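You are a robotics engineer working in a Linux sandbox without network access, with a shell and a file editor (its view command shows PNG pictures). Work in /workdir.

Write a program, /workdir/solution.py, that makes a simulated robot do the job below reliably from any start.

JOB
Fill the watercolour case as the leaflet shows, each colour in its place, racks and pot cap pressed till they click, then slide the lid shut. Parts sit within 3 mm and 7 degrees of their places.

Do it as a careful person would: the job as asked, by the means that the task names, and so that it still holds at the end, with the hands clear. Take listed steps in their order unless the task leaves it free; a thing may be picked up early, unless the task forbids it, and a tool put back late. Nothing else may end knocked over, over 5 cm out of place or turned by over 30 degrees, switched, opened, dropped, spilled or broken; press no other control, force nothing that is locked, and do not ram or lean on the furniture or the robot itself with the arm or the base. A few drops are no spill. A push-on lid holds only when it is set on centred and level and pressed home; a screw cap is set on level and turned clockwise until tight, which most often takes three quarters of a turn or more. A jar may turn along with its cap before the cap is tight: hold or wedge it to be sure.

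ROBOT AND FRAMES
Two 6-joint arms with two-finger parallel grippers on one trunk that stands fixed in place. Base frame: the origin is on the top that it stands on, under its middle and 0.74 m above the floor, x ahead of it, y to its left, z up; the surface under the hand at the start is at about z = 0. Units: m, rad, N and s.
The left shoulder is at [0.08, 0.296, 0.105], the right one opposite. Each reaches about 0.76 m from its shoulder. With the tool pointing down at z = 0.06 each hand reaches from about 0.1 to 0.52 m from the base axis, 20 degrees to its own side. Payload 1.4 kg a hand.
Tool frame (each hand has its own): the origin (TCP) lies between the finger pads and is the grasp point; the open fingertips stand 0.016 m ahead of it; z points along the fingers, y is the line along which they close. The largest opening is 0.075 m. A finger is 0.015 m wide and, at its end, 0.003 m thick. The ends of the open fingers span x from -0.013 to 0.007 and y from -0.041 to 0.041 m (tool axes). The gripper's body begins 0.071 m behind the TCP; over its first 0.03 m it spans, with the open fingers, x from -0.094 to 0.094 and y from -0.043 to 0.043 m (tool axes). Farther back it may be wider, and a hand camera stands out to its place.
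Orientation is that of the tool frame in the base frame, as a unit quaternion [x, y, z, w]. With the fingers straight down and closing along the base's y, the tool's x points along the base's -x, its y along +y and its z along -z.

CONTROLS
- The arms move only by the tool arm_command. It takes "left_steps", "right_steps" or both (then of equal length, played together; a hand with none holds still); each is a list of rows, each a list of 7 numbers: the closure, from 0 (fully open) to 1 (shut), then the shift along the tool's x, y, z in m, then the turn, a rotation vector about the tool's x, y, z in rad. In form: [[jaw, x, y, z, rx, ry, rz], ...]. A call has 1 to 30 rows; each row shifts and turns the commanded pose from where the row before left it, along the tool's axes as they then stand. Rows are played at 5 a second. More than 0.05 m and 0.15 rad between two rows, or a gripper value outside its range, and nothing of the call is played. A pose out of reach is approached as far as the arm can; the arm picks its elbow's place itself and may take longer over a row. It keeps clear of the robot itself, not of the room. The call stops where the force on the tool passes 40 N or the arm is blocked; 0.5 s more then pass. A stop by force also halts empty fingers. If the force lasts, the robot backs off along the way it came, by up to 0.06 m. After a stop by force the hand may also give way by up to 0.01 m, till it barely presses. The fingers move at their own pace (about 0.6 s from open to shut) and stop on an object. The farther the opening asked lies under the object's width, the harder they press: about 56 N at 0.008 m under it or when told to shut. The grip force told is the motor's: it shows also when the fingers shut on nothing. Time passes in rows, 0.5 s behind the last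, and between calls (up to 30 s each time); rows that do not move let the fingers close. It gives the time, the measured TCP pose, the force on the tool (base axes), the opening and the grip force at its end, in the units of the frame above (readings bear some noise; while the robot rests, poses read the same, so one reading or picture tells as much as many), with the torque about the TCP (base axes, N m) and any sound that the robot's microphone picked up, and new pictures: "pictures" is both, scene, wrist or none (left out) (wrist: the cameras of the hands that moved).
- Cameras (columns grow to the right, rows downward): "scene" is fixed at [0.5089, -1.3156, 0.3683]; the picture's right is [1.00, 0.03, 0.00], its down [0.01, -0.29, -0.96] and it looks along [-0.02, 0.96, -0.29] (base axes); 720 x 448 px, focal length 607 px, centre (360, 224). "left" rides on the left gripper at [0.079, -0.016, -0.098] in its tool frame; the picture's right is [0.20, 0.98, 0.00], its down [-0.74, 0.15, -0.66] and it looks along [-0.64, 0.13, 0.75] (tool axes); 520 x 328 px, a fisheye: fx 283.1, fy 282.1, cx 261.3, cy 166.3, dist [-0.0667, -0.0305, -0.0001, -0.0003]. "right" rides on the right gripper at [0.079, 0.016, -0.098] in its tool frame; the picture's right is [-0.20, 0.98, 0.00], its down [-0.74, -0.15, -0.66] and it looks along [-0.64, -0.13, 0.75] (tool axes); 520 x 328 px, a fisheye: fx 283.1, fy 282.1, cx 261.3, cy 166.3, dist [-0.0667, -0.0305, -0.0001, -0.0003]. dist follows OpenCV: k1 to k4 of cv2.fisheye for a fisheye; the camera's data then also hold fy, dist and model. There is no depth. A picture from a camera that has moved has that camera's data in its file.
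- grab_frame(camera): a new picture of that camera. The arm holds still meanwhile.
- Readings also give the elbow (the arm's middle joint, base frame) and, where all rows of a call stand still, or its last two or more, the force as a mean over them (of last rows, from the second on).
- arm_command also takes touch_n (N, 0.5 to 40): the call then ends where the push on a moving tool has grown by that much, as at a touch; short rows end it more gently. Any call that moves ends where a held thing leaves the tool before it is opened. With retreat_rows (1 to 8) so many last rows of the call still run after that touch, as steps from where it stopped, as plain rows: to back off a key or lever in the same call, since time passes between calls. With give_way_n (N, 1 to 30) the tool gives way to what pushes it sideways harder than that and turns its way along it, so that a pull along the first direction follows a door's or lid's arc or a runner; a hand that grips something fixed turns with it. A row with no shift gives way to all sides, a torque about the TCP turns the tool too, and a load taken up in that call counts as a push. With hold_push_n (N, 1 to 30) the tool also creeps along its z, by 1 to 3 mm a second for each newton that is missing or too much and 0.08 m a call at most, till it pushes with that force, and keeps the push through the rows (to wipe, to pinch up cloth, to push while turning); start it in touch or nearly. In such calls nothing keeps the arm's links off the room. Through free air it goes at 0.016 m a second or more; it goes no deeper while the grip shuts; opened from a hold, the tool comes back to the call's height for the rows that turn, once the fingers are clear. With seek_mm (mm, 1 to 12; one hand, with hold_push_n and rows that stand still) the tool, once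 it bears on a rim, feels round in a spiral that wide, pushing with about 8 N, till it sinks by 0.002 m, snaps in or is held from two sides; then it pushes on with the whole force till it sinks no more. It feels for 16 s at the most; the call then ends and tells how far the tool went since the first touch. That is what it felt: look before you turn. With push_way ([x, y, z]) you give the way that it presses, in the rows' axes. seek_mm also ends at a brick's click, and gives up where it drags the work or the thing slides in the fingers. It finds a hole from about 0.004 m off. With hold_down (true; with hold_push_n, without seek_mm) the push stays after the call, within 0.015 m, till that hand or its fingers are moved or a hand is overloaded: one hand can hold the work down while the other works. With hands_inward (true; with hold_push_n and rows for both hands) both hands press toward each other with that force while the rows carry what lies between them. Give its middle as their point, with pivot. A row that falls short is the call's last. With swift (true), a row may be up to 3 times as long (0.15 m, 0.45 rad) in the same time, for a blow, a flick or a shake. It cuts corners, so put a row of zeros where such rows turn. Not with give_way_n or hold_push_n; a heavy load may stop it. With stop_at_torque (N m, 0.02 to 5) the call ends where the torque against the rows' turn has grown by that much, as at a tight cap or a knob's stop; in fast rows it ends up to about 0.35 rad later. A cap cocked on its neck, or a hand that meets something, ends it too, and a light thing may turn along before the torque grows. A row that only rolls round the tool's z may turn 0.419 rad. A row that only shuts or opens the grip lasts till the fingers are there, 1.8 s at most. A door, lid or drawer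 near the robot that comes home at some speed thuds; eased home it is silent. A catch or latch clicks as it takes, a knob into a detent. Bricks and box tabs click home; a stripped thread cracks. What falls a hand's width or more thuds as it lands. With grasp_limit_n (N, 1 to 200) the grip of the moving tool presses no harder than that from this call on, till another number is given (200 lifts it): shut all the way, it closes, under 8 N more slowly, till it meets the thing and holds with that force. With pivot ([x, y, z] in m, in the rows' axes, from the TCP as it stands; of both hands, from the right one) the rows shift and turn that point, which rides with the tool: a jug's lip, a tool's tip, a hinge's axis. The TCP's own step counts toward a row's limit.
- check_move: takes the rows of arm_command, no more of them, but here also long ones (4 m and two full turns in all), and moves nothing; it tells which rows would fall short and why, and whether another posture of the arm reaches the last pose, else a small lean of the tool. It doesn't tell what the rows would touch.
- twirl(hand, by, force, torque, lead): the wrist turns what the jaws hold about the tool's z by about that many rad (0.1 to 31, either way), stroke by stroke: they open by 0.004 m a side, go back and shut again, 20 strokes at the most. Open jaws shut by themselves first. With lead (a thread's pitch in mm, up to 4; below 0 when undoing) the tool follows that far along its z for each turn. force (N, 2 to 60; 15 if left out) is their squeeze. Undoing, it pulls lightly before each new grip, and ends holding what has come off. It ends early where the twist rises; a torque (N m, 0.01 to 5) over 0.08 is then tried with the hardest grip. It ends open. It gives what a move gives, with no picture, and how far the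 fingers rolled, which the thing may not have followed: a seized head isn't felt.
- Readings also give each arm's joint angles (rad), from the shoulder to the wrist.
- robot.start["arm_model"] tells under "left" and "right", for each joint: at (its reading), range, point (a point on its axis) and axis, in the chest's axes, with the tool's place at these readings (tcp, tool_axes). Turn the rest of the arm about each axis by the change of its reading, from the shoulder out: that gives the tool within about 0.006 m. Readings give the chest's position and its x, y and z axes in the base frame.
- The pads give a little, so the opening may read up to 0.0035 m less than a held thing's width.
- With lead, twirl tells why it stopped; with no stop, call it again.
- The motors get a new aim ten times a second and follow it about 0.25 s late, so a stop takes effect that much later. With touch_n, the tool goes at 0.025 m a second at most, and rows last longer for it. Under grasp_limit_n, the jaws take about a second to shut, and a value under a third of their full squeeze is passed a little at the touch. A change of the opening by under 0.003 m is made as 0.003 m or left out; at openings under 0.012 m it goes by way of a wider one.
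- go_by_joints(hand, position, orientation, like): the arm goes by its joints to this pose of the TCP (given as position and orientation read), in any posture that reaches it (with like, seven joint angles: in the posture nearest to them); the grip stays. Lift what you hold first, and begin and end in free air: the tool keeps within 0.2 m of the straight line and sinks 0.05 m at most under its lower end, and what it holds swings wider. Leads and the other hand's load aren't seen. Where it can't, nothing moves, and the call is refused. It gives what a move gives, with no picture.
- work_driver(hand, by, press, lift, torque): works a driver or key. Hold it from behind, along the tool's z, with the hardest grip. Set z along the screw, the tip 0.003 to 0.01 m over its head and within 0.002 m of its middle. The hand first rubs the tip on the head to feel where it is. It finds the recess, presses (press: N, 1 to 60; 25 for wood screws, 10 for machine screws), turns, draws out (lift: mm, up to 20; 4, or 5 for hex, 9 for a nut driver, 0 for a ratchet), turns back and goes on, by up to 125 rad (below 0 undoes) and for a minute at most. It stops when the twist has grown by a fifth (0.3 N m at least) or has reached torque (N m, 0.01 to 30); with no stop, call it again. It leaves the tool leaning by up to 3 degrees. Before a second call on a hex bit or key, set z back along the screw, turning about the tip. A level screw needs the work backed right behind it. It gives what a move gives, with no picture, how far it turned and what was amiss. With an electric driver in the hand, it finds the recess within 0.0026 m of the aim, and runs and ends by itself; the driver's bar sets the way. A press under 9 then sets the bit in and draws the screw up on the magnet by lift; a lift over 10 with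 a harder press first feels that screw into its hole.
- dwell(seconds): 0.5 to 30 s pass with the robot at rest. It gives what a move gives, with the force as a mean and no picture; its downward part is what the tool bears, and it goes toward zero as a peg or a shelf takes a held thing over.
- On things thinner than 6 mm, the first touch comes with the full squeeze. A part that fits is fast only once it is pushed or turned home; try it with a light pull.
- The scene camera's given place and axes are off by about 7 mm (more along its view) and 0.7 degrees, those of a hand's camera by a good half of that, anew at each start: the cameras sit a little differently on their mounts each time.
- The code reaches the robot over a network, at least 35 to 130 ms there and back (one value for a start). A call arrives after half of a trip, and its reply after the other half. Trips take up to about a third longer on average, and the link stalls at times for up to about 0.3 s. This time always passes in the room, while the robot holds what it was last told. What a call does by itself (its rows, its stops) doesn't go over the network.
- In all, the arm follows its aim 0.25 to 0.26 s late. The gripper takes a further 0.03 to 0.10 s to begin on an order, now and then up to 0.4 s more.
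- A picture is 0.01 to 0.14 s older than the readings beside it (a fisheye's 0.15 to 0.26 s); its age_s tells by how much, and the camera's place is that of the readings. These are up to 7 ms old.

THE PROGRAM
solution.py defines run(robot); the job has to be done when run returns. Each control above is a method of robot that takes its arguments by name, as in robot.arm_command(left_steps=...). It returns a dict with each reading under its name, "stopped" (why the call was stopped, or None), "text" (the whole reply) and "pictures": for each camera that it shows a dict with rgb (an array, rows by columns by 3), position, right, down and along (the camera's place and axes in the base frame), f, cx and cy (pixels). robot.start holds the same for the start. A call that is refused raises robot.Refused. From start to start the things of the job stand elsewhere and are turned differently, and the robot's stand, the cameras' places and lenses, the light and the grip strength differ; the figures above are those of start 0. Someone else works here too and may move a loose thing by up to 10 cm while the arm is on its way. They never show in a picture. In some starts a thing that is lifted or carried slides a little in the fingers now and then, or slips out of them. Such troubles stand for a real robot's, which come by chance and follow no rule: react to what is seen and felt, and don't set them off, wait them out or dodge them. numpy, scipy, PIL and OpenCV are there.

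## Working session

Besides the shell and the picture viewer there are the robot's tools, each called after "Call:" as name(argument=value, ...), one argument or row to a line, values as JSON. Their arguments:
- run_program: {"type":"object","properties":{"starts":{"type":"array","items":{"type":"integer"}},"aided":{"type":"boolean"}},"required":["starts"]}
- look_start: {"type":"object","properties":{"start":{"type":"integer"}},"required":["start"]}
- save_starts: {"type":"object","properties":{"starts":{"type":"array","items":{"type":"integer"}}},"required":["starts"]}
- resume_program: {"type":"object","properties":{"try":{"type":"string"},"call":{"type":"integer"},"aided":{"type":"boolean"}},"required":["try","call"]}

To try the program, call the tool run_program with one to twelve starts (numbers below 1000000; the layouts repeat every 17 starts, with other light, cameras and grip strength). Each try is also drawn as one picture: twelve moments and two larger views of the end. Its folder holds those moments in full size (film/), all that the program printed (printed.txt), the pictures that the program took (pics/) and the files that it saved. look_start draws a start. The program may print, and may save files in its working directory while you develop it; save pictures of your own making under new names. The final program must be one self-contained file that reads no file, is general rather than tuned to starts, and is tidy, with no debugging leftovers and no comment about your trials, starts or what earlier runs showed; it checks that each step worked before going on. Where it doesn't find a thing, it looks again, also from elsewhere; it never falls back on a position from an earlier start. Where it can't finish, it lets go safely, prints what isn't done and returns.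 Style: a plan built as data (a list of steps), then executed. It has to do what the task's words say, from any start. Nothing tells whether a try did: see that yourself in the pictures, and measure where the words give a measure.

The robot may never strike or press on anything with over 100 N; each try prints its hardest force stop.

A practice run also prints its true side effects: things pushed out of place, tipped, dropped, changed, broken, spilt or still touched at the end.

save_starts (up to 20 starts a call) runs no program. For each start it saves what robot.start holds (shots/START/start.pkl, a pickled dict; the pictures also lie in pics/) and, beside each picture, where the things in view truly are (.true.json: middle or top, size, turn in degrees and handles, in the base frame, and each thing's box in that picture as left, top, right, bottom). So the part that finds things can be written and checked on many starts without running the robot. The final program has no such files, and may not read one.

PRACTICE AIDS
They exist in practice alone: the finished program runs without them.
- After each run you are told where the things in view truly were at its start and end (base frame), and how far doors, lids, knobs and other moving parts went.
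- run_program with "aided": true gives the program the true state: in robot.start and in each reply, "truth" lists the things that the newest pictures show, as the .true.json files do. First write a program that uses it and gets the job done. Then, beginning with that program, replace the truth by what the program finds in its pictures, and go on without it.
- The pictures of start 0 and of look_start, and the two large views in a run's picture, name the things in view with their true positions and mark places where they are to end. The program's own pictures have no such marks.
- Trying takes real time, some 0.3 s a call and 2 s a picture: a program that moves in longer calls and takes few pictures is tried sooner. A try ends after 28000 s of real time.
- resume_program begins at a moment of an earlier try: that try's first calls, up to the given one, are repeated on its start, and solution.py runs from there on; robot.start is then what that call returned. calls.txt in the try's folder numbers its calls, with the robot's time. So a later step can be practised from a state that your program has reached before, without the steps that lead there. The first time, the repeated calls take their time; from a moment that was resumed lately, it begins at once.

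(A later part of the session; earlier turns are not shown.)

```bash
cd /workdir && cat ev.sh; grep -n "TROUBLE\|rouble" runs/076_start224/notes.txt | head -20; grep -n "rouble\|TROUBLE" runs/076_start226/notes.txt | head;  grep -n "rouble\|TROUBLE" runs/076_start227/notes.txt | head -12; cat src/l_worker.py
```

```text
#!/bin/bash
# ev.sh RUN from to : the notes that matter
awk -v a=$2 -v b=$3 '$1>=a && $1<=b' /workdir/runs/$1/notes.txt | grep -v "relocate\|find_box\| case [01]\|miss\|settle\|EXC $\|  >>\| touch \| put \[\| feel:\|mouth\| ways \| sweeps\| open N\| down \[" | sed 's/np.float64//g; s/ None//g; s/\x27//g' | cut -c1-${W:-135}
199:359 TROUBLE teal pan the pan is not where it was t0 387s
213:409 TROUBLE teal pan the pan is not where it was t1 427s
237:540 TROUBLE teal pan the pan is not where it was t2 556s
260:589 TROUBLE teal pan the pan is not where it was t3 594s
283:650 TROUBLE teal pan the pan is not where it was t4 645s
311:802 TROUBLE teal pan the pan is not where it was t5 847s
425:989 TROUBLE outer well the well is not where it was t6 1043s
130:250 TROUBLE purple pan the pan is not where it was t0 267s
145:311 TROUBLE purple pan the pan is not where it was t1 334s
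269:696 TROUBLE brown pan the pan is not where it was t2 752s
289:834 TROUBLE brown pan the brown pan was not found t3 893s
322:1117 TROUBLE brown pan the brown pan was not found t4 1235s
337:1264 TROUBLE brown pan the case is not where it was t5 1345s
100:214 TROUBLE orange pan the orange pan would not go in t0 237s
134:272 TROUBLE orange pan the orange pan would not go in t1 293s
168:407 TROUBLE orange pan the orange pan would not go in t2 434s
211:482 TROUBLE red pan the pan is not where it was t3 506s
248:560 TROUBLE pink pan the pink pan would not go in t4 576s
299:647 TROUBLE purple pan the pan is not where it was t5 662s
332:710 TROUBLE purple pan the purple pan would not go in t6 722s
584:1175 TROUBLE pot cap the cap is not where it was t7 1236s
594:1209 TROUBLE pot cap the cap is not where it was t8 1262s


# ---------------------------------------------------------------- the steps of the job

NUDGE_HEIGHT = 0.030
# For a part in its seat: the least share of its edges that show, and how far beside and over the seat it may seem, in mm.
SEATED = {"pan": (0.4, 2, 3.2), "rack": (0.65, 1.5, 2.5), "well": (0.75, 1.6, 2.5), "pot": (0.5, 1.6, 2.5),
          "cap": (0.4, 2.2, 4), "brush": (0.3, 5, 8)}


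@dataclass
class Step:
    name: str
    action: object          # the Worker's method that does the step
    kind: Kind = None
    way: object = None      # the Worker's method that leads the part in
    seat: tuple = None      # in the case, in mm
    rim: float = 0.0        # how far over the seat the edge lies that the part has to pass, in mm
    colour: str = None

    @property
    def T(self):
        return pose(MM * np.array(self.seat))


def entries(step):
    """The ways to lead a pan into its seat with one corner first, each as poses in the case, and their worth.

    The tilted part comes down beside its place till it touches, sweeps level till its low corner
    meets the seat's corner, and sinks. The last pose is the one that the corner then has.
    """
    half, dip = step.kind.half, min(step.rim + 0.3, 3.8)
    ways, worths = [], []
    for x, y, offset in zip(*combinations((1, -1), (1, -1), (-7.5, -5, -2.5))):
        corner, side = half * (x, y, 0), unit(np.array([x, y, 0]))
        drop = 0.54 * MM * dip * np.cross(UP, corner / half ** 2)
        stations = ((offset, 22, 1), (offset, 4, 1), (offset, -dip - 2, 1), (2, -dip - 2, 1), (7, -dip - 3.5, 1),
                    (5.5, -dip - 5.5, 1), (1, -dip - 5, 0), (0, -dip, 1))
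        ways.append([step.T @ pose(corner + MM * (a * side + (step.rim + z) * UP)) @ rot(lean * drop) @ pose(-corner)
                     for a, z, lean in stations])
        worths.append(-0.0008 * offset)
    return np.array(ways), np.array(worths)


class Worker(Handler):
    def __init__(self, robot):
        super().__init__(robot)
        self.done = {}      # by the name of each step that is done, the part that it seated
        self.due = 0        # how many clicks should have been heard
        self.misfits = []   # the steps whose part seemed to sit well and yet didn't click

    @property
    def clicks(self):
        return sum(arm.clicks for arm in self.arms)

    def look_over(self, step):
        self.survey()

    def part_for(self, step):
        """The loose part that a step needs; a pan whose paint doesn't show will do till that is seen."""
        for last_look in (False, True):
            parts = [part for part in self.room.parts if part.kind is step.kind and part.seat is None and part.colour in (step.colour, None)]
            if parts:
                return min(parts, key=lambda part: norm(part.middle - self.room.case.middle) if part.colour == step.colour else 2 - part.score)
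            if last_look:
                raise Trouble(f"the {step.name} was not found")
            self.search()

    def install(self, step):
        """Bring a part to its seat, by way of drags and regrasps where needed."""
        room = self.room
        self.press_home()
        for _ in range(12):
            part, seat, fitters = self.part_for(step), None, self.hands
            if part.colour == step.colour:
                if part.kind is LID_KIND:
                    fitters = self.make_room(room.boards[1].drags > 0 or remoteness(room, self.hands, LID_KIND, part.T) > AWKWARD)
                    if not fitters:
                        raise Trouble("there is no room for the lid")
                elif step.name not in self.misfits and (seat := self.seat_under(part, step)) is not None:
                    return self.fix(part, seat)
                seat = room.case.T @ step.T
            move = first_move(room, self.hands, part, seat, fitters)
            if (move is None or move.cost > AWKWARD + 2.5 * (part.kind.round + move.grasp.by_rim)) and self.bring_nearer(part):
                continue
            if move is None:
                room.phantoms.append((part.kind, part.middle))
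                room.parts.remove(part)
                raise Trouble(f"the {step.name} is out of reach")
            note("==", step.name, move.arm.name, move.last, "cost %.1f r %.2f" % (move.cost, norm(part.middle - move.arm.root * (1, 1, 0))),
                 "tilt %.0f>%.0f" % (tilt_of(move.start @ move.grasp.T @ DOWN) / DEG, tilt_of(move.end @ move.grasp.shut @ DOWN) / DEG),
                 "w %.0f c %.1f" % (move.grasp.width / MM, move.grasp.cost))
            if not self.approach(part, move):
                continue
            self.take(part, move)
            if move.last:
                return self.insert(move.arm, step, inv(seat) @ move.end)
            if move.grasp.by_rim:
                self.put_away(move.arm)
            else:
                self.put(part, move)
        raise Trouble(f"the {step.name} could not be brought home")

    def seat_under(self, part, step):
        """Of a step's equal seats, the one that a part is seen to sit in already; None if it lies elsewhere."""
        found = inv(self.room.case.T) @ part.T
        seat = min(step.T @ part.kind.symmetry, key=lambda seat: norm(between(seat, found)[3:]))
        off = between(seat, found)
        near = norm(off[:3]) < 0.008 and norm(off[3:]) < 0.5
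        return seat if near and self.confirm(self.viewer(part.middle), part, seat, []) else None

    def fix(self, part, seat):
        part.seat = seat
        self.room.put_case(self.room.case.T)
        self.due += part.kind in CLICKING_KINDS
        return part

    def insert(self, arm, step, equal):
        """Lead a held part into its seat, turned by one of its symmetries."""
        room, part = self.room, arm.held
        step.way(self, arm, step, equal, self.go(arm, hover(room.case.T @ step.T @ equal @ inv(arm.hold))))
        views = [self.draw_back(arm)]
        if part.kind is LID_KIND:
            return part
        if self.confirm(arm, part, step.T @ equal, views):
            return self.fix(part, step.T @ equal)
        room.parts.remove(part)
        raise Trouble(f"the {step.name} is not to be seen in its seat")

    def confirm(self, arm, part, seat, views):
        """Look from more and more sides till a part is seen to sit in a seat, nudging a round one; False if it doesn't sit."""
        least, beside, over = SEATED[part.kind.name]
        for nudges_left in (2, 1, 0):
            for _ in range(4 - len(views)):
                views += filter(None, [self.look_round(arm, part.middle, views)])
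                score, off = self.seen_off(part.kind, seat, self.aligned(views))
                if len(views) > 1 and score > least and norm(off[:2]) < MM * beside and off[2] < MM * over:
                    return True
            if not (nudges_left and part.kind.round and score > 0.3 and 0.001 < norm(off[:2]) < 0.009 and self.nudge(arm, part, seat, off)):
                return False
            views = [self.room.look(arm)]

    def seen_off(self, kind, seat, views):
        """How well aligned views show a part's top about in a seat, and how far off it they show it."""
        wanted = self.room.case.T @ seat
        rows, shifts, scores = [np.diag([0.3, 0.3, 0.1])], [np.zeros(3)], []
        for view in views:
            found = fit(view, kind.upper_wire, wanted, (0.003, 0.003, 0.0002, 0.005, 0.005, 0.03), (10, 7, 4, 3, 2),
                        paint_at(view, kind, wanted), hidden=self.room.behind_walls)
            if found.count >= 12:
                ray = apply(wanted, kind.middle + kind.half * UP) - view.eye
                rows.append(found.score * np.c_[np.eye(2), -ray[:2] / ray[2]])
                shifts.append(found.score * (found.T - wanted)[:2, 3])
                scores.append(found.score)
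        off = np.linalg.lstsq(np.vstack(rows), np.concatenate(shifts), rcond=None)[0]
        note("SITS", kind.name, np.round(scores, 2).tolist(), off / MM, truth(kind.name, apply(seat, kind.middle) / MM))
        return np.mean(scores or 0), off

    def nudge(self, arm, part, seat, off):
        """Push a round part that leans out of its seat back in with the shut fingers; False if there is no room for them."""
        room, side, way = self.room, unit(off * (1, 1, 0)), norm(off[:2]) + 0.007
        point = apply(room.case.T, np.r_[seat[:2, 3], NUDGE_HEIGHT]) + (part.kind.half[0] + way) * side
        tools = np.vstack(rot_z(heading(side) + np.pi / 2 + HALF_TURN)[:, None] @ rot_y(FROM_ABOVE * DEG) @ DOWN)
        tools = pose(point) @ tools @ pose(-fingertip(tools))
        costs = tool_costs(room, arm, tools, 0, room.boxes([part]))
        note("== nudge", off / MM, "cost %.1f" % costs.min())
        if not np.isfinite(costs.min()):
            return False
        arm.opening, start = 0, inv(room.case.T) @ tools[costs.argmin()]
        start = self.spot_case(self.go(arm, hover(room.case.T @ start))) @ start
        arm.glide(hover(start, 0.02), start, pace=0.008)
        arm.glide(pose(-way * side) @ start, pace=0.004)
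        note("nudged", between(pose(-way * side) @ start, arm.tool), arm.force)
        arm.glide(start, hover(start), still=2)
        return True

    def seated_off(self, arm, step, equal, case):
        """By a picture, the nudge from a seat to the held part."""
        view = self.room.look(arm)
        self.spot_held(arm, view)
        with suppress(Trouble):
            case = self.spot_case(view, 0.003)
        off = between(np.eye(4), inv(case @ step.T) @ view.tool @ arm.hold @ inv(equal))
        note("OFF", off, arm.force, truth(step.kind.name, np.array(step.seat) + step.kind.middle / MM))
        return off

    def corner_in(self, arm, step, equal, view):
        """Draw a rack's low corner over the floor till it catches in the corner of its shallow recess, and lay the rack flat."""
        y = -np.sign(step.seat[1])
        for attempt, x in enumerate((1, -1) * 3):
            self.spot_held(arm, view)
            case = self.spot_case(view)
            seat, corner = case @ step.T, step.kind.half * (x, y, 0)

            def lead(station, lean, *forces, **options):
                """Bring the corner to a station, in mm toward the recess's corner, with forces that way."""
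                T = pose(corner + MM * np.multiply(station, (x, y, 1))) @ rot(lean * DEG * np.array([-8 * y, 4 * x, 0])) @ pose(-corner)
                arm.glide(seat @ T @ equal @ inv(arm.hold), point=apply(arm.hold @ inv(equal), corner),
                          forces=np.multiply(forces or [NO_FORCE], (x, y, 1)) @ seat[:3, :3].T, **options)

            lead((-5, -7, 24), 1, still=0)
            lead((-5, -7, 6), 1, still=0)
            lead((-5, -7, 0), 1, NO_FORCE, (0, 0, -1), pace=0.003)
            lead((1, -6, 0), 1, (0.85, 0, -1), pace=0.002, still=0)
            lead((1, 1, 0), 1, (0.85, 0.85, -1), pace=0.002)
            lead((0.5, 0.5, 0), 0, (0.25, 0.25, -1.4), pace=0.004, still=2)
            if np.abs(self.seated_off(arm, step, equal, case)[:2]).max() < 0.0013 + 0.0004 * attempt:
                return self.let_go(arm, arm.grasp.width + 0.011)
            view = self.draw_back(arm)
        raise Trouble(f"the {step.name} would not go in")

    def tilt_in(self, arm, step, equal, view):
        """Lead a pan into its cell with one corner first."""
        room, part, tried = self.room, arm.held, np.zeros(12)
        for attempt in range(4):
            self.spot_held(arm, view)
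            case = self.spot_case(view)
            ways, worths = entries(step)
            ways = case @ ways @ equal @ inv(arm.hold)
            load = np.c_[apply(arm.hold, part.kind.rim), np.zeros(len(part.kind.rim))]
            boxes = [box for box in room.boxes([part]) if (box[0][2, 3] + MM * box[2][2]) > MM * (step.seat[2] + step.rim + 1.5)]
            q = inverse(arm.root, ways)
            gaps = [room.clearance(arm, q[:, [0, 1, 2, -1]], arm.gap, None, boxes).min(1) + 0.002,
                    room.low_gap(placed(ways[:, :3], load), boxes).min(1) - 0.0015]
            gaps = np.where(arm.slack(q).min(1) > 0.01, np.min(gaps, 0), -1)
            best = (np.minimum(gaps, 0.004) + 0.1 * gaps + worths - 0.0015 * tried).argmax()
            note("ways", best, "%.1f" % (gaps[best] / MM))
            if gaps[best] < -0.002:
                break
            way = ways[best, :-1]
            tried[best - best % 3:][:3] += 1
            arm.glide(*way[:2], still=0)
            arm.glide(way[2], pace=0.006)
            arm.glide(*shift(z=between(way[2], arm.tool)[2] + 0.0003) @ way[3:5], pace=0.005)
            arm.glide(*way[5:], pace=0.008, still=2)
            off = self.seated_off(arm, step, equal, case)
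            if norm(off[:2]) < (0.0035 if off[2] < 0.0025 else 0.002) and off[2] < 0.004 + 0.001 * attempt:
                return self.let_go(arm, arm.grasp.width + 0.011)
            view = self.draw_back(arm)
        raise Trouble(f"the {step.name} would not go in")

    def nudge_in(self, arm, step, equal, view):
        """Set a round part down a little beside its seat, where it tips in, and sweep it home with one finger."""
        room, opening = self.room, arm.grasp.width + 0.008
        self.spot_held(arm, view)
        case = self.spot_case(view)
        tool = case @ step.T @ equal @ arm.grasp.shut
        bottom = tool @ arm.hold
        lowest = np.r_[bottom[:2, 3], apply(bottom, step.kind.rim)[:, 2].min()]
        down = pose(apply(case @ step.T, MM * step.rim * UP) - lowest) @ tool
        level_with = shift(z=apply(case, NUDGE_HEIGHT * UP)[2] - apply(down, TIP)[:, 2].min()) @ down
        aside, past = {WELL_KIND: (0.003, 0.0105), POT_KIND: (0.003, 0.0085), CAP_KIND: (0.0022, 0.0085)}[step.kind]
        sweeps = np.array([[pose(a * sign * tool[:3, 1]) @ T for a, T in ((-aside, down), (-aside, level_with), (past, level_with))]
                           for sign in (1, -1)])
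        boxes = room.boxes([arm.held] + [part for part in room.parts if part.kind is HOLDERS.get(step.kind)])
        gaps = room.clearance(arm, inverse(arm.root, sweeps), opening, None, boxes).min(1)
        note("sweeps", gaps / MM)
        down, start, end = sweeps[gaps.argmax()]
        bias = 0.0018 * unit((down[:3, 3] - arm.root) * (1, 1, 0))     # the hand draws in as it bears down
        arm.glide(*(pose(MM * (z * UP + x * case[:3, 0])) @ down for x, z in ((-4, 32), (-3, 20))), pace=0.008, still=0)
        for attempt in range(4):
            arm.glide(pose(bias + 0.008 * UP) @ down, pose(bias - 0.003 * UP) @ down, pace=0.008, still=2)
            miss = (apply(down, PAD) - apply(arm.tool, PAD)) * (1, 1, 0)
            note("down", between(down, arm.tool), miss / MM)
            if norm(miss) < 0.4 * aside + 0.0003 * (attempt + 1):
                break
            bias += 0.8 * miss
        self.let_go(arm, opening)
        note("open", truth(step.kind.name, np.array(step.seat) + step.kind.middle / MM))
        arm.glide(start, end, shift(z=0.003) @ level_with, pace=0.005)

    def lay_in(self, arm, step, equal, view):
        """Lower the brush past the end wall, line it up in its forks, push it up to that wall and lay it down."""
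        forks = MM * np.array([[-69, 0, 0], [68, 0, 0]])
        self.spot_held(arm, view)
        seat = self.spot_case(view) @ step.T

        def tools(*stations):
            return [seat @ shift(MM * x, 0, MM * z) @ equal @ inv(arm.hold) for x, z in stations]

        arm.glide(*tools((10, 33), (10, 15)), still=2)
        for attempt in range(8):
            with suppress(Trouble):
                seat = self.spot_case(self.room.look(arm)) @ step.T
            arm.glide(*tools((6, 12), (3, 7), (0, 3)), pace=0.006, still=2)
            off = apply(inv(seat) @ arm.tool @ arm.hold @ inv(equal), forks) - forks
            note("lay", off.ravel() / MM, truth("brush", step.seat), arm.force)
            if np.abs(off[:, 1]).max() < 0.0015 + 0.0002 * attempt:
                break
            arm.glide(shift(z=0.01) @ arm.tool, still=2)
        else:
            raise Trouble("the brush would not line up with its forks")
        arm.glide(*tools((-12, 3), (-11, 0)), pace=0.006)
        self.let_go(arm, arm.grasp.width + 0.008)

    def press(self, part):
        """Press on a seated part with the shut fingers, harder and harder, till it clicks."""
        room, options, clicks = self.room, [], self.clicks
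        point = apply(part.T, MM * np.array([CELL_PITCH / 2 * (part.kind is RACK_KIND), 0, 0]))
        point[2] = room.support(point[None], 0.004)[0]
        for arm in self.hands:
            tools = pose(point) @ rot_z(heading(point - arm.root)) @ SLANTS
            tools = tools @ pose(-fingertip(tools))
            costs = tool_costs(room, arm, shift(z=0.003) @ tools, 0, room.furniture())
            options.append((costs.min() + 0.5 * (arm is not self.busy), arm, inv(room.case.T) @ tools[costs.argmin()]))
        _, arm, touch = min(options, key=lambda option: option[0])
        arm.opening = 0
        touch = self.spot_case(self.go(arm, hover(room.case.T @ touch))) @ touch
        arm.glide(hover(touch, 0.012), shift(z=-0.001) @ touch)
        for force in (6, 12, 17, 22, 28):
            if self.clicks <= clicks:
                arm.push(-force * UP, pace=0.01, still=2)
                note("press", force, between(touch, arm.tool), arm.force, arm.reply.get("heard"))
        arm.push(NO_FORCE, pace=0.01)
        arm.glide(hover(touch), still=2)
        note("PRESSED", truth(part.kind.name, apply(part.seat, part.kind.middle) / MM))

    def press_home(self):
        """Press the racks and the cap, the nearest first, while a click is due; False if it doesn't come."""
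        parts = [part for part in self.room.parts if part.kind in CLICKING_KINDS and part.seat is not None]
        for part in sorted(parts, key=lambda part: norm(part.middle - self.busy.tool[:3, 3])):
            if self.clicks < self.due:
                self.press(part)
        heard, self.due = self.clicks >= self.due, min(self.clicks, self.due)
        return heard

    def click(self, step):
        """Press the part that was put in last; without a click it has to be put in anew."""
        if not self.press_home():
            name, part = self.done.popitem()
            part.seat = None
            self.misfits.append(name)
            raise Trouble("there was no click")

    def thread_in(self, arm, step, equal, view):
        """Feel one corner of the lid into its groove, swing the other in after it, and slide the lid half way."""
        room, lid = self.room, arm.held

        def tool_at(*station):
            return case @ lid_at(*station) @ inv(hold)

        def lead(*stations, forces=(NO_FORCE,), **options):
            """Lead the lid through stations with forces in the case's axes; gives where its corner is, as lid_at counts."""
            arm.glide(*(tool_at(*station) for station in stations), point=apply(hold, LID_CORNER), forces=forces @ case[:3, :3].T, **options)
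            corner = apply(inv(case) @ arm.tool @ hold, LID_CORNER) / MM - GROOVE[0] * UP
            note("lead", np.array(stations[-1][:3]), corner, truth("lid"), arm.force)
            return corner

        for _ in range(4):
            self.spot_held(arm, view)
            case, hold = room.case.T, arm.hold @ inv(equal)
            arm.glide(hover(tool_at(20)), pace=0.025, still=2)
            case = self.spot_case(room.look(arm))
            lead((116, LID[1], 22), pace=0.025, still=0)
            on_walls = lead((116, LID[1], 2, 0, 0, -2), forces=(NO_FORCE, -UP), pace=0.008, still=2)
            case = case @ shift(z=MM * (on_walls[2] + GROOVE[0] - CASE_HEIGHT))
            lead((116, LID[1], 18), (140, 56, 18, 8, 1))
            beside, bias = np.array([117, 60, 4.5, 8, 0.5]), np.zeros(5)
            for _ in range(4):
                miss = beside[:3] - lead(beside + bias + (4, -6, 6, 0, 0), beside + bias, pace=0.006)
                if np.abs(miss).max() < 1.2:
                    break
                bias[:3] += miss
            lead(bias + (117, 65, 4.5, 8, 0.5), forces=(NO_FORCE, (0, 1.5, 0)), pace=0.003)
            lead(bias + (117, 66, -2, 8, 0.5), forces=((0, 1.5, 0), (0, 1.5, -1.2)), pace=0.001)
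            lead(bias + (117, 69, 0, 3, 0.5), forces=((0, 1.5, -1),), pace=0.002)
            lead(bias + (114, 69, 0, 0, 0.3), forces=((0, 1, -0.5),), pace=0.001)
            x, y, z = lead(bias + (104, 69, 0, -1, 0.3), forces=((0, 1, -0.5),), pace=0.001)
            if x < 112 and abs(z) < 3:
                stations = [(ahead, y - 1, z + 0.5) for ahead in range(80, -41, -20)]
                able = arm.slack(inverse(arm.root, np.array([hover(tool_at(*station)) for station in stations]))) > 0.03
                x, y, z = lead(*stations[:max(1, np.cumprod(able).sum())], pace=0.01)
                rise = lead((x, y, z + 8), pace=0.004, still=2)[2] - lead((x, y, z - 2), pace=0.004, still=2)[2]
                note("RISE %.1f" % rise)
                if rise < 5:
                    lid.seat = lid_at(x) @ equal
                    return self.let_go(arm, arm.grasp.opening)
            lead((140, y - 2, z + 1), pace=0.008)
            view = self.draw_back(arm)
        raise Trouble("the lid would not enter its grooves")

    def spot_lid(self, lid):
        """By a picture, the lid's pose in the case, which it may have pushed along."""
        room = self.room
        view = self.look_round(self.busy, lid.middle, []) or room.look(self.busy)

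        def filled_case(eye, up):
            return np.vstack([case_wire(eye)] + [part.seated_wire(eye) for part in room.parts if part.kind in (WELL_KIND, CAP_KIND)])

        case, found = (fit(view, wire, sweep(view, wire, T, (0.14, 0.012), 4, 0.1), CASE_DOUBT, (6, 4, 2.5))
                       for T, wire in ((room.case.T, filled_case), (lid.T, lid_wire)))
        seen = inv(case.T) @ found.T
        note("LID", between(LID_SHUT, seen), truth("lid"), "%.2f %.2f" % (case.score, found.score))
        if min(case.score, found.score) < 0.48 or abs(seen[1, 3]) > 0.005 or seen[0, 3] < LID_SHUT[0, 3] - 0.007:
            raise Trouble("the lid is not to be seen in its grooves")
        lid.seat = shift(seen[0, 3] - LID_SHUT[0, 3]) @ LID_SHUT @ rot_z(np.round(yaw_of(seen) / np.pi) * np.pi)
        room.put_case(case.T)

    def shut(self, step):
        """Slide the lid along its grooves till a picture shows it home."""
        room = self.room
        lid = next(part for part in room.parts if part.kind is LID_KIND)
        for attempt in range(5):
            self.spot_lid(lid)
            short = lid.seat[0, 3] - LID_SHUT[0, 3]
            if short < 0.0005 * attempt:
                return lid
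            path = shift(-np.linspace(0, short + 0.008, 3 + int(short / 0.012))) @ lid.seat
            lid.T = self.slide(lid, room.case.T @ path, 1.5)
            self.busy.glide(hover(self.busy.tool, 0.015), hover(self.busy.tool))
        raise Trouble("the lid would not shut")

    def tidy(self, step):
        """Slide the lid's board back to where it stood, if it was drawn up."""
        board = self.room.boards[1]
        while board.drags and np.abs(between(board.T, self.home) / (0.022, 0.022, 1, 1, 1, 0.25)).max() > 1:
            if board.drags > 9:
                raise Trouble("the board could not be put back")
            self.move_board(board, slide(board.T, self.home))

    def rest(self, step):
        for arm in sorted(self.hands, key=lambda arm: arm is not self.busy):
            self.room.travel(arm, self.room.parked(arm))

    def give_up(self):
        """Put down what is held, if need be on what lies under it, and take the hands away."""
        with suppress(Exception):
            self.recover(everywhere=False)
        for arm in self.hands:
            if arm.held is not None:
                points = apply(arm.tool @ arm.hold, arm.held.kind.rim)
                with suppress(Exception):
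                    arm.glide(shift(z=(self.room.support(points, 0) - points[:, 2]).max()) @ arm.tool, still=2)
                with suppress(Exception):
                    self.let_go(arm, arm.grasp.opening)
                    self.draw_back(arm)
        with suppress(Exception):
            self.rest(None)
```

```bash
cd /workdir && W=150 ./ev.sh 076_start224 345 810 | head -90
```

```text
350 SITS pan [0.72, 0.8] [ 0.5 -0.1  0.6]
350 STEP teal pan s11 376s
350 == drag teal gain 2.3 [ 0.  0. 14.] [ 48.  -83.1   0. ] tilt 15
353 spot pan teal [0.82, 0.61, 0.77] [0.5 1.8 1.3 | 1.5 -5.2 -0.3] tilt 27
353   colour teal teal 3.3 [ 5.2 11.8 11.9]
356 drawn [ 60.7 -80.3  -0. ] [7.2 -0.2 -5.4 | -0.3 -2.1 0.5] [-1.4  0.7  0.6]
359 spot pan teal [0.23, 0.27] [-20.0 20.9 -1.9 | 15.6 -2.0 27.9] tilt 16
359 TROUBLE teal pan the pan is not where it was t0 387s
400 search 9 views; found [(teal, (0.8)), (brown, (0.69))] 18
400 STEP teal pan
400 == drag teal gain 2.3 [-0.  0. 14.] [ 48.  -83.1   0. ] tilt 15
403 spot pan teal [0.75] [1.8 0.7 1.4 | 0.6 -0.2 0.3] tilt 17
403   colour teal teal 2.1 [ 5.9 12.6 12.8]
406 drawn [ 54.6 -83.6  -0. ] [5.3 -0.4 -3.7 | -0.2 -1.4 0.4] [-2.5  1.2 -0.2]
409 spot pan teal [0.18] [3.1 28.0 0.4 | -0.0 0.0 10.1] tilt 0
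409 TROUBLE teal pan the pan is not where it was t1 427s
518 search 32 views; found [(lid, (0.89)), (brush, (0.65)), (cap, (0.91)), (well, (0.83)), (well, (0.78)), (pot, (0.64)), (brown, (0.76)), (teal, (0.7
530   again [(lid, (0.89)), (brush, (0.65)), (cap, (0.91)), (well, (0.83)), (well, (0.78)), (pot, (0.66)), (brown, (0.76)), (teal, (0.73)), (green, (0
530 STEP teal pan
530 == drag teal gain 2.2 [-0.  0. 14.] [ 48.  -83.1   0. ] tilt 15
534 spot pan teal [0.80, 0.80] [0.4 0.7 0.7 | -2.5 -1.1 2.2] tilt 15
534   colour teal teal 3.8 [ 5.4 11.9 11.9]
537 drawn [ 60.8 -88.9  -0. ] [11.4 -4.9 -7.1 | -1.3 -3.0 0.2] [-2.6  0.9 -0.4]
540 spot pan teal [0.06] [5.6 20.7 -2.2 | -0.0 0.0 -14.0] tilt 0
540 TROUBLE teal pan the pan is not where it was t2 556s
580 search 9 views; found [(brown, (0.75)), (teal, (0.73))] 18
580 STEP teal pan
580 == drag teal gain 2.1 [-0. -0. 14.] [ 48.  -83.1   0. ] tilt 25
583 spot pan teal [0.74, 0.59] [0.1 -0.4 -0.8 | -2.4 1.3 1.3] tilt 12
583   colour teal teal 2.7 [ 5.8 12.8 12.9]
586 drawn [ 52.6 -86.9  -0. ] [2.6 -3.5 -5.6 | -1.4 -1.1 0.7] [-3.1  4.1  1.8]
589 spot pan teal [0.11] [-8.4 -5.3 1.6 | -0.0 -0.0 20.0] tilt 0
589 TROUBLE teal pan the pan is not where it was t3 594s
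629 search 9 views; found [(brown, (0.68)), (pan, (0.56))] 18
641   again [(lid, (0.89)), (brush, (0.65)), (cap, (0.91)), (well, (0.83)), (well, (0.78)), (pot, (0.66)), (green, (0.72)), (black, (0.53)), (brown, (
641 STEP teal pan
641 == drag pan gain 1.5 [-10.  -0.   7.] [ 24.8 -92.7   0. ] tilt 15
644 spot pan [0.76] [1.5 2.2 6.1 | 0.1 -0.5 0.5] tilt 90
647 drawn [  31.4 -102.9   -0. ] [7.0 -9.3 -6.0 | -2.6 -1.7 0.1] [-2.3  2.3 -1.3]
650 spot pan [0.20] [0.6 25.3 -6.6 | 0.0 0.0 -16.3] tilt 90
650 TROUBLE teal pan the pan is not where it was t4 645s
769 search 31 views; found [(lid, (0.87)), (brush, (0.73)), (cap, (0.91)), (well, (0.84)), (well, (0.75)), (pot, (0.66)), (green, (0.69)), (black, (0.
781   again [(lid, (0.87)), (brush, (0.73)), (cap, (0.91)), (well, (0.84)), (well, (0.75)), (pot, (0.66)), (brown, (0.71)), (green, (0.69)), (black, (
781 STEP teal pan
781 == teal pan right False cost 0.7 r 0.14 tilt 23>48 w 20 c 0.0
785 spot pan [0.93] [-0.1 -1.9 -2.2 | 0.0 -0.0 0.8] tilt 180
788 spot pan [0.68] [1.5 1.1 -0.1 | 0.2 -0.1 0.4] tilt 180
791 gap 19.0 60.0 [ 1.   0.3 -0.6]
795 held [0.69, 0.71, 0.66] 35 [1.1 -0.3 0.6 | -0.2 0.2 0.3] gap 19.0
802 spot pan [0.25] [-9.6 -2.6 0.1 | 0.0 0.0 1.8] tilt 90
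802 TROUBLE teal pan the pan is not where it was t5 847s
```

```bash
cd /workdir && W=170 ./ev.sh 076_start227 165 275 | head -60
```

```text
165 spot pan yellow [0.76] [-0.8 -2.2 -0.1 | 0.1 -0.0 -0.8] tilt 0
167 gap 19.0 56.7 [-1.  -0.6 -0.8]
171 held [0.80, 0.80, 0.80] 59 [0.2 -0.0 0.2 | -0.7 -0.0 0.8] gap 19.0
178 spot pan yellow [0.84] [0.3 2.7 2.5 | -0.0 -0.0 0.5] tilt 0
178   colour yellow yellow 3.9 [16.1 14.7 10.1]
178 == yellow pan right True cost 0.3 r 0.30 tilt 23>23 w 30 c 0.0
181 spot pan yellow [0.73] [0.7 -2.7 -5.0 | -0.0 -0.0 0.6] tilt 0
181   colour yellow yellow 8.5 [12.  11.   3.5]
184 spot pan yellow [0.69] [0.4 -0.1 -0.2 | 0.1 0.2 0.1] tilt 0
186 gap 28.8 56.9 [-1.2 -0.4 -0.7]
190 held [0.79, 0.79, 0.79] 62 [-1.6 -0.1 -0.0 | 0.2 0.5 -0.1] gap 28.8
195 held [0.75, 0.75, 0.75] 46 [-0.3 -0.0 0.1 | -0.0 -1.0 -0.2] gap 28.8
195 OFF [0.1 -0.4 2.7 | 0.0 1.4 0.1] [-5.9  0.  -0.2]
202 SITS pan [0.76, 0.84] [-0.1  0.5  2.2]
202 STEP orange pan s6 225s
202 == orange pan right True cost 0.1 r 0.37 tilt 15>15 w 30 c 0.0
205 spot pan orange [0.79] [1.0 1.8 1.0 | 0.0 -0.0 -1.0] tilt 0
205   colour orange orange 0.2 [16.4 11.3  6.3]
208 spot pan orange [0.77] [-1.1 1.7 -0.1 | -0.0 0.1 -0.0] tilt 0
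210 gap 28.8 57.3 [-0.2 -0.2 -0.6]
214 held [0.65, 0.65, 0.65] 62 [-0.5 -0.0 0.0 | 0.4 -0.5 -0.1] gap 28.8
214 TROUBLE orange pan the orange pan would not go in t0 237s
248 search 7 views; found [] 18
248 == put away tilt 14 lean 0
251 held [0.71, 0.72, 0.72] 62 [0.3 0.0 0.3 | -0.2 1.7 0.3] gap 28.8
258 spot pan orange [0.80] [-0.7 -5.1 -1.1 | -0.0 -0.1 0.2] tilt 0
258   colour orange orange 5.4 [15.7 10.6  4.9]
258 STEP orange pan
258 == orange pan right True cost 0.1 r 0.41 tilt 15>15 w 30 c 0.0
261 spot pan orange [0.83] [1.4 -0.4 -0.7 | -0.1 -0.1 -0.0] tilt 0
261   colour orange orange 6.4 [15.7 10.7  4.9]
264 spot pan orange [0.74] [-1.4 0.6 -0.1 | 0.1 0.3 -0.5] tilt 0
268 gap 28.8 56.8 [-0.3  0.7 -0.7]
272 held [0.58, 0.59, 0.60] 62 [-0.2 0.0 0.1 | 0.5 -0.8 -0.4] gap 28.8
272 TROUBLE orange pan the orange pan would not go in t1 293s
```

```bash
cd /workdir && grep -n " ways " runs/076_start227/notes.txt | tr '\n' ';' | cut -c1-900; echo; awk '$1>=210 && $1<=214' runs/076_start227/notes.txt | cut -c1-200; for r in 071_start21{3,4,6,7,8,9} 071_start22{0,1,2,3} 076_start22{4,5,6}; do echo -n "$r: "; grep " ways " runs/$r/notes.txt | awk '{printf "%s ",$4}'; echo; done; python3 vw.py 076_start227 214 272 353 -s 1 >/dev/null 2>&1; python3 vw.py 076_start227 214 272 560 -s 1.1 -c 3; cp pics/a.png pics/b.png; python3 vw.py 076_start224 353 359 403 409 534 540 -s 1.1 -c 3
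```

```text
81:190 ways 3 8.3;98:214 ways 0 -2.3;132:272 ways 0 -2.3;166:407 ways 0 -2.3;200:466 ways 6 5.0;229:534 ways 6 4.8;246:560 ways 0 -2.3;278:619 ways 6 4.9;284:626 ways 9 4.8;330:710 ways 3 -2.4;363:852 ways 9 4.9;381:877 ways 9 8.3;387:884 ways 6 8.3;415:927 ways 6 5.0;432:952 ways 9 4.8;438:959 ways 6 4.9;466:1003 ways 6 4.9;472:1010 ways 9 4.8;490:1036 ways 6 4.8;

210 gap 28.8 57.3 [-0.2 -0.2 -0.6]
214 held ['0.65', '0.65', '0.65'] 62 [-0.5 -0.0 0.0 | 0.4 -0.5 -0.1] gap 28.8
214 case 0.88 n 555 [-0.5 0.3 0.1 | -0.1 -0.1 0.1]
214 ways 0 -2.3
214 EXC 
214 TROUBLE orange pan the orange pan would not go in t0 237s
071_start213: 8.5 5.2 5.1 5.1 4.9 11.5 5.1 5.1 5.1 5.0 
071_start214: 12.4 5.1 5.0 5.0 4.3 8.8 5.3 5.0 3.0 4.6 
071_start216: 8.3 4.9 4.9 5.0 5.0 5.0 4.9 4.9 5.0 4.9 4.9 5.1 5.0 5.1 4.9 8.5 4.9 4.8 5.0 3.9 
071_start217: 7.1 2.9 4.8 4.8 4.0 7.1 4.6 4.7 4.4 6.1 5.8 6.6 6.3 4.5 4.5 1.8 
071_start218: 8.9 5.6 5.3 5.2 5.0 9.6 5.7 5.6 5.4 5.4 
071_start219: 8.9 5.1 4.9 4.8 4.8 10.0 -0.7 -0.6 0.4 5.0 5.1 4.2 3.3 
071_start220: 9.0 5.2 5.0 4.9 5.1 7.1 5.6 5.4 5.1 5.1 
071_start221: 8.6 4.8 4.8 4.6 5.0 8.8 4.9 4.2 4.9 4.7 
071_start222: 8.7 5.2 5.0 5.1 5.1 9.8 5.4 5.3 5.3 2.1 2.2 2.1 5.1 4.4 
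071_start223: 8.4 6.1 6.8 6.9 6.8 8.1 5.7 6.4 5.0 4.0 
076_start224: 9.8 5.2 0.7 0.7 1.4 5.3 5.0 10.6 4.7 5.1 5.3 5.2 5.1 
076_start225: 12.0 5.1 5.0 4.9 4.8 8.5 5.1 4.8 4.9 4.8 
076_start226: 9.3 5.2 4.8 4.8 4.6 10.6 5.4 5.1 5.3 5.2 
```

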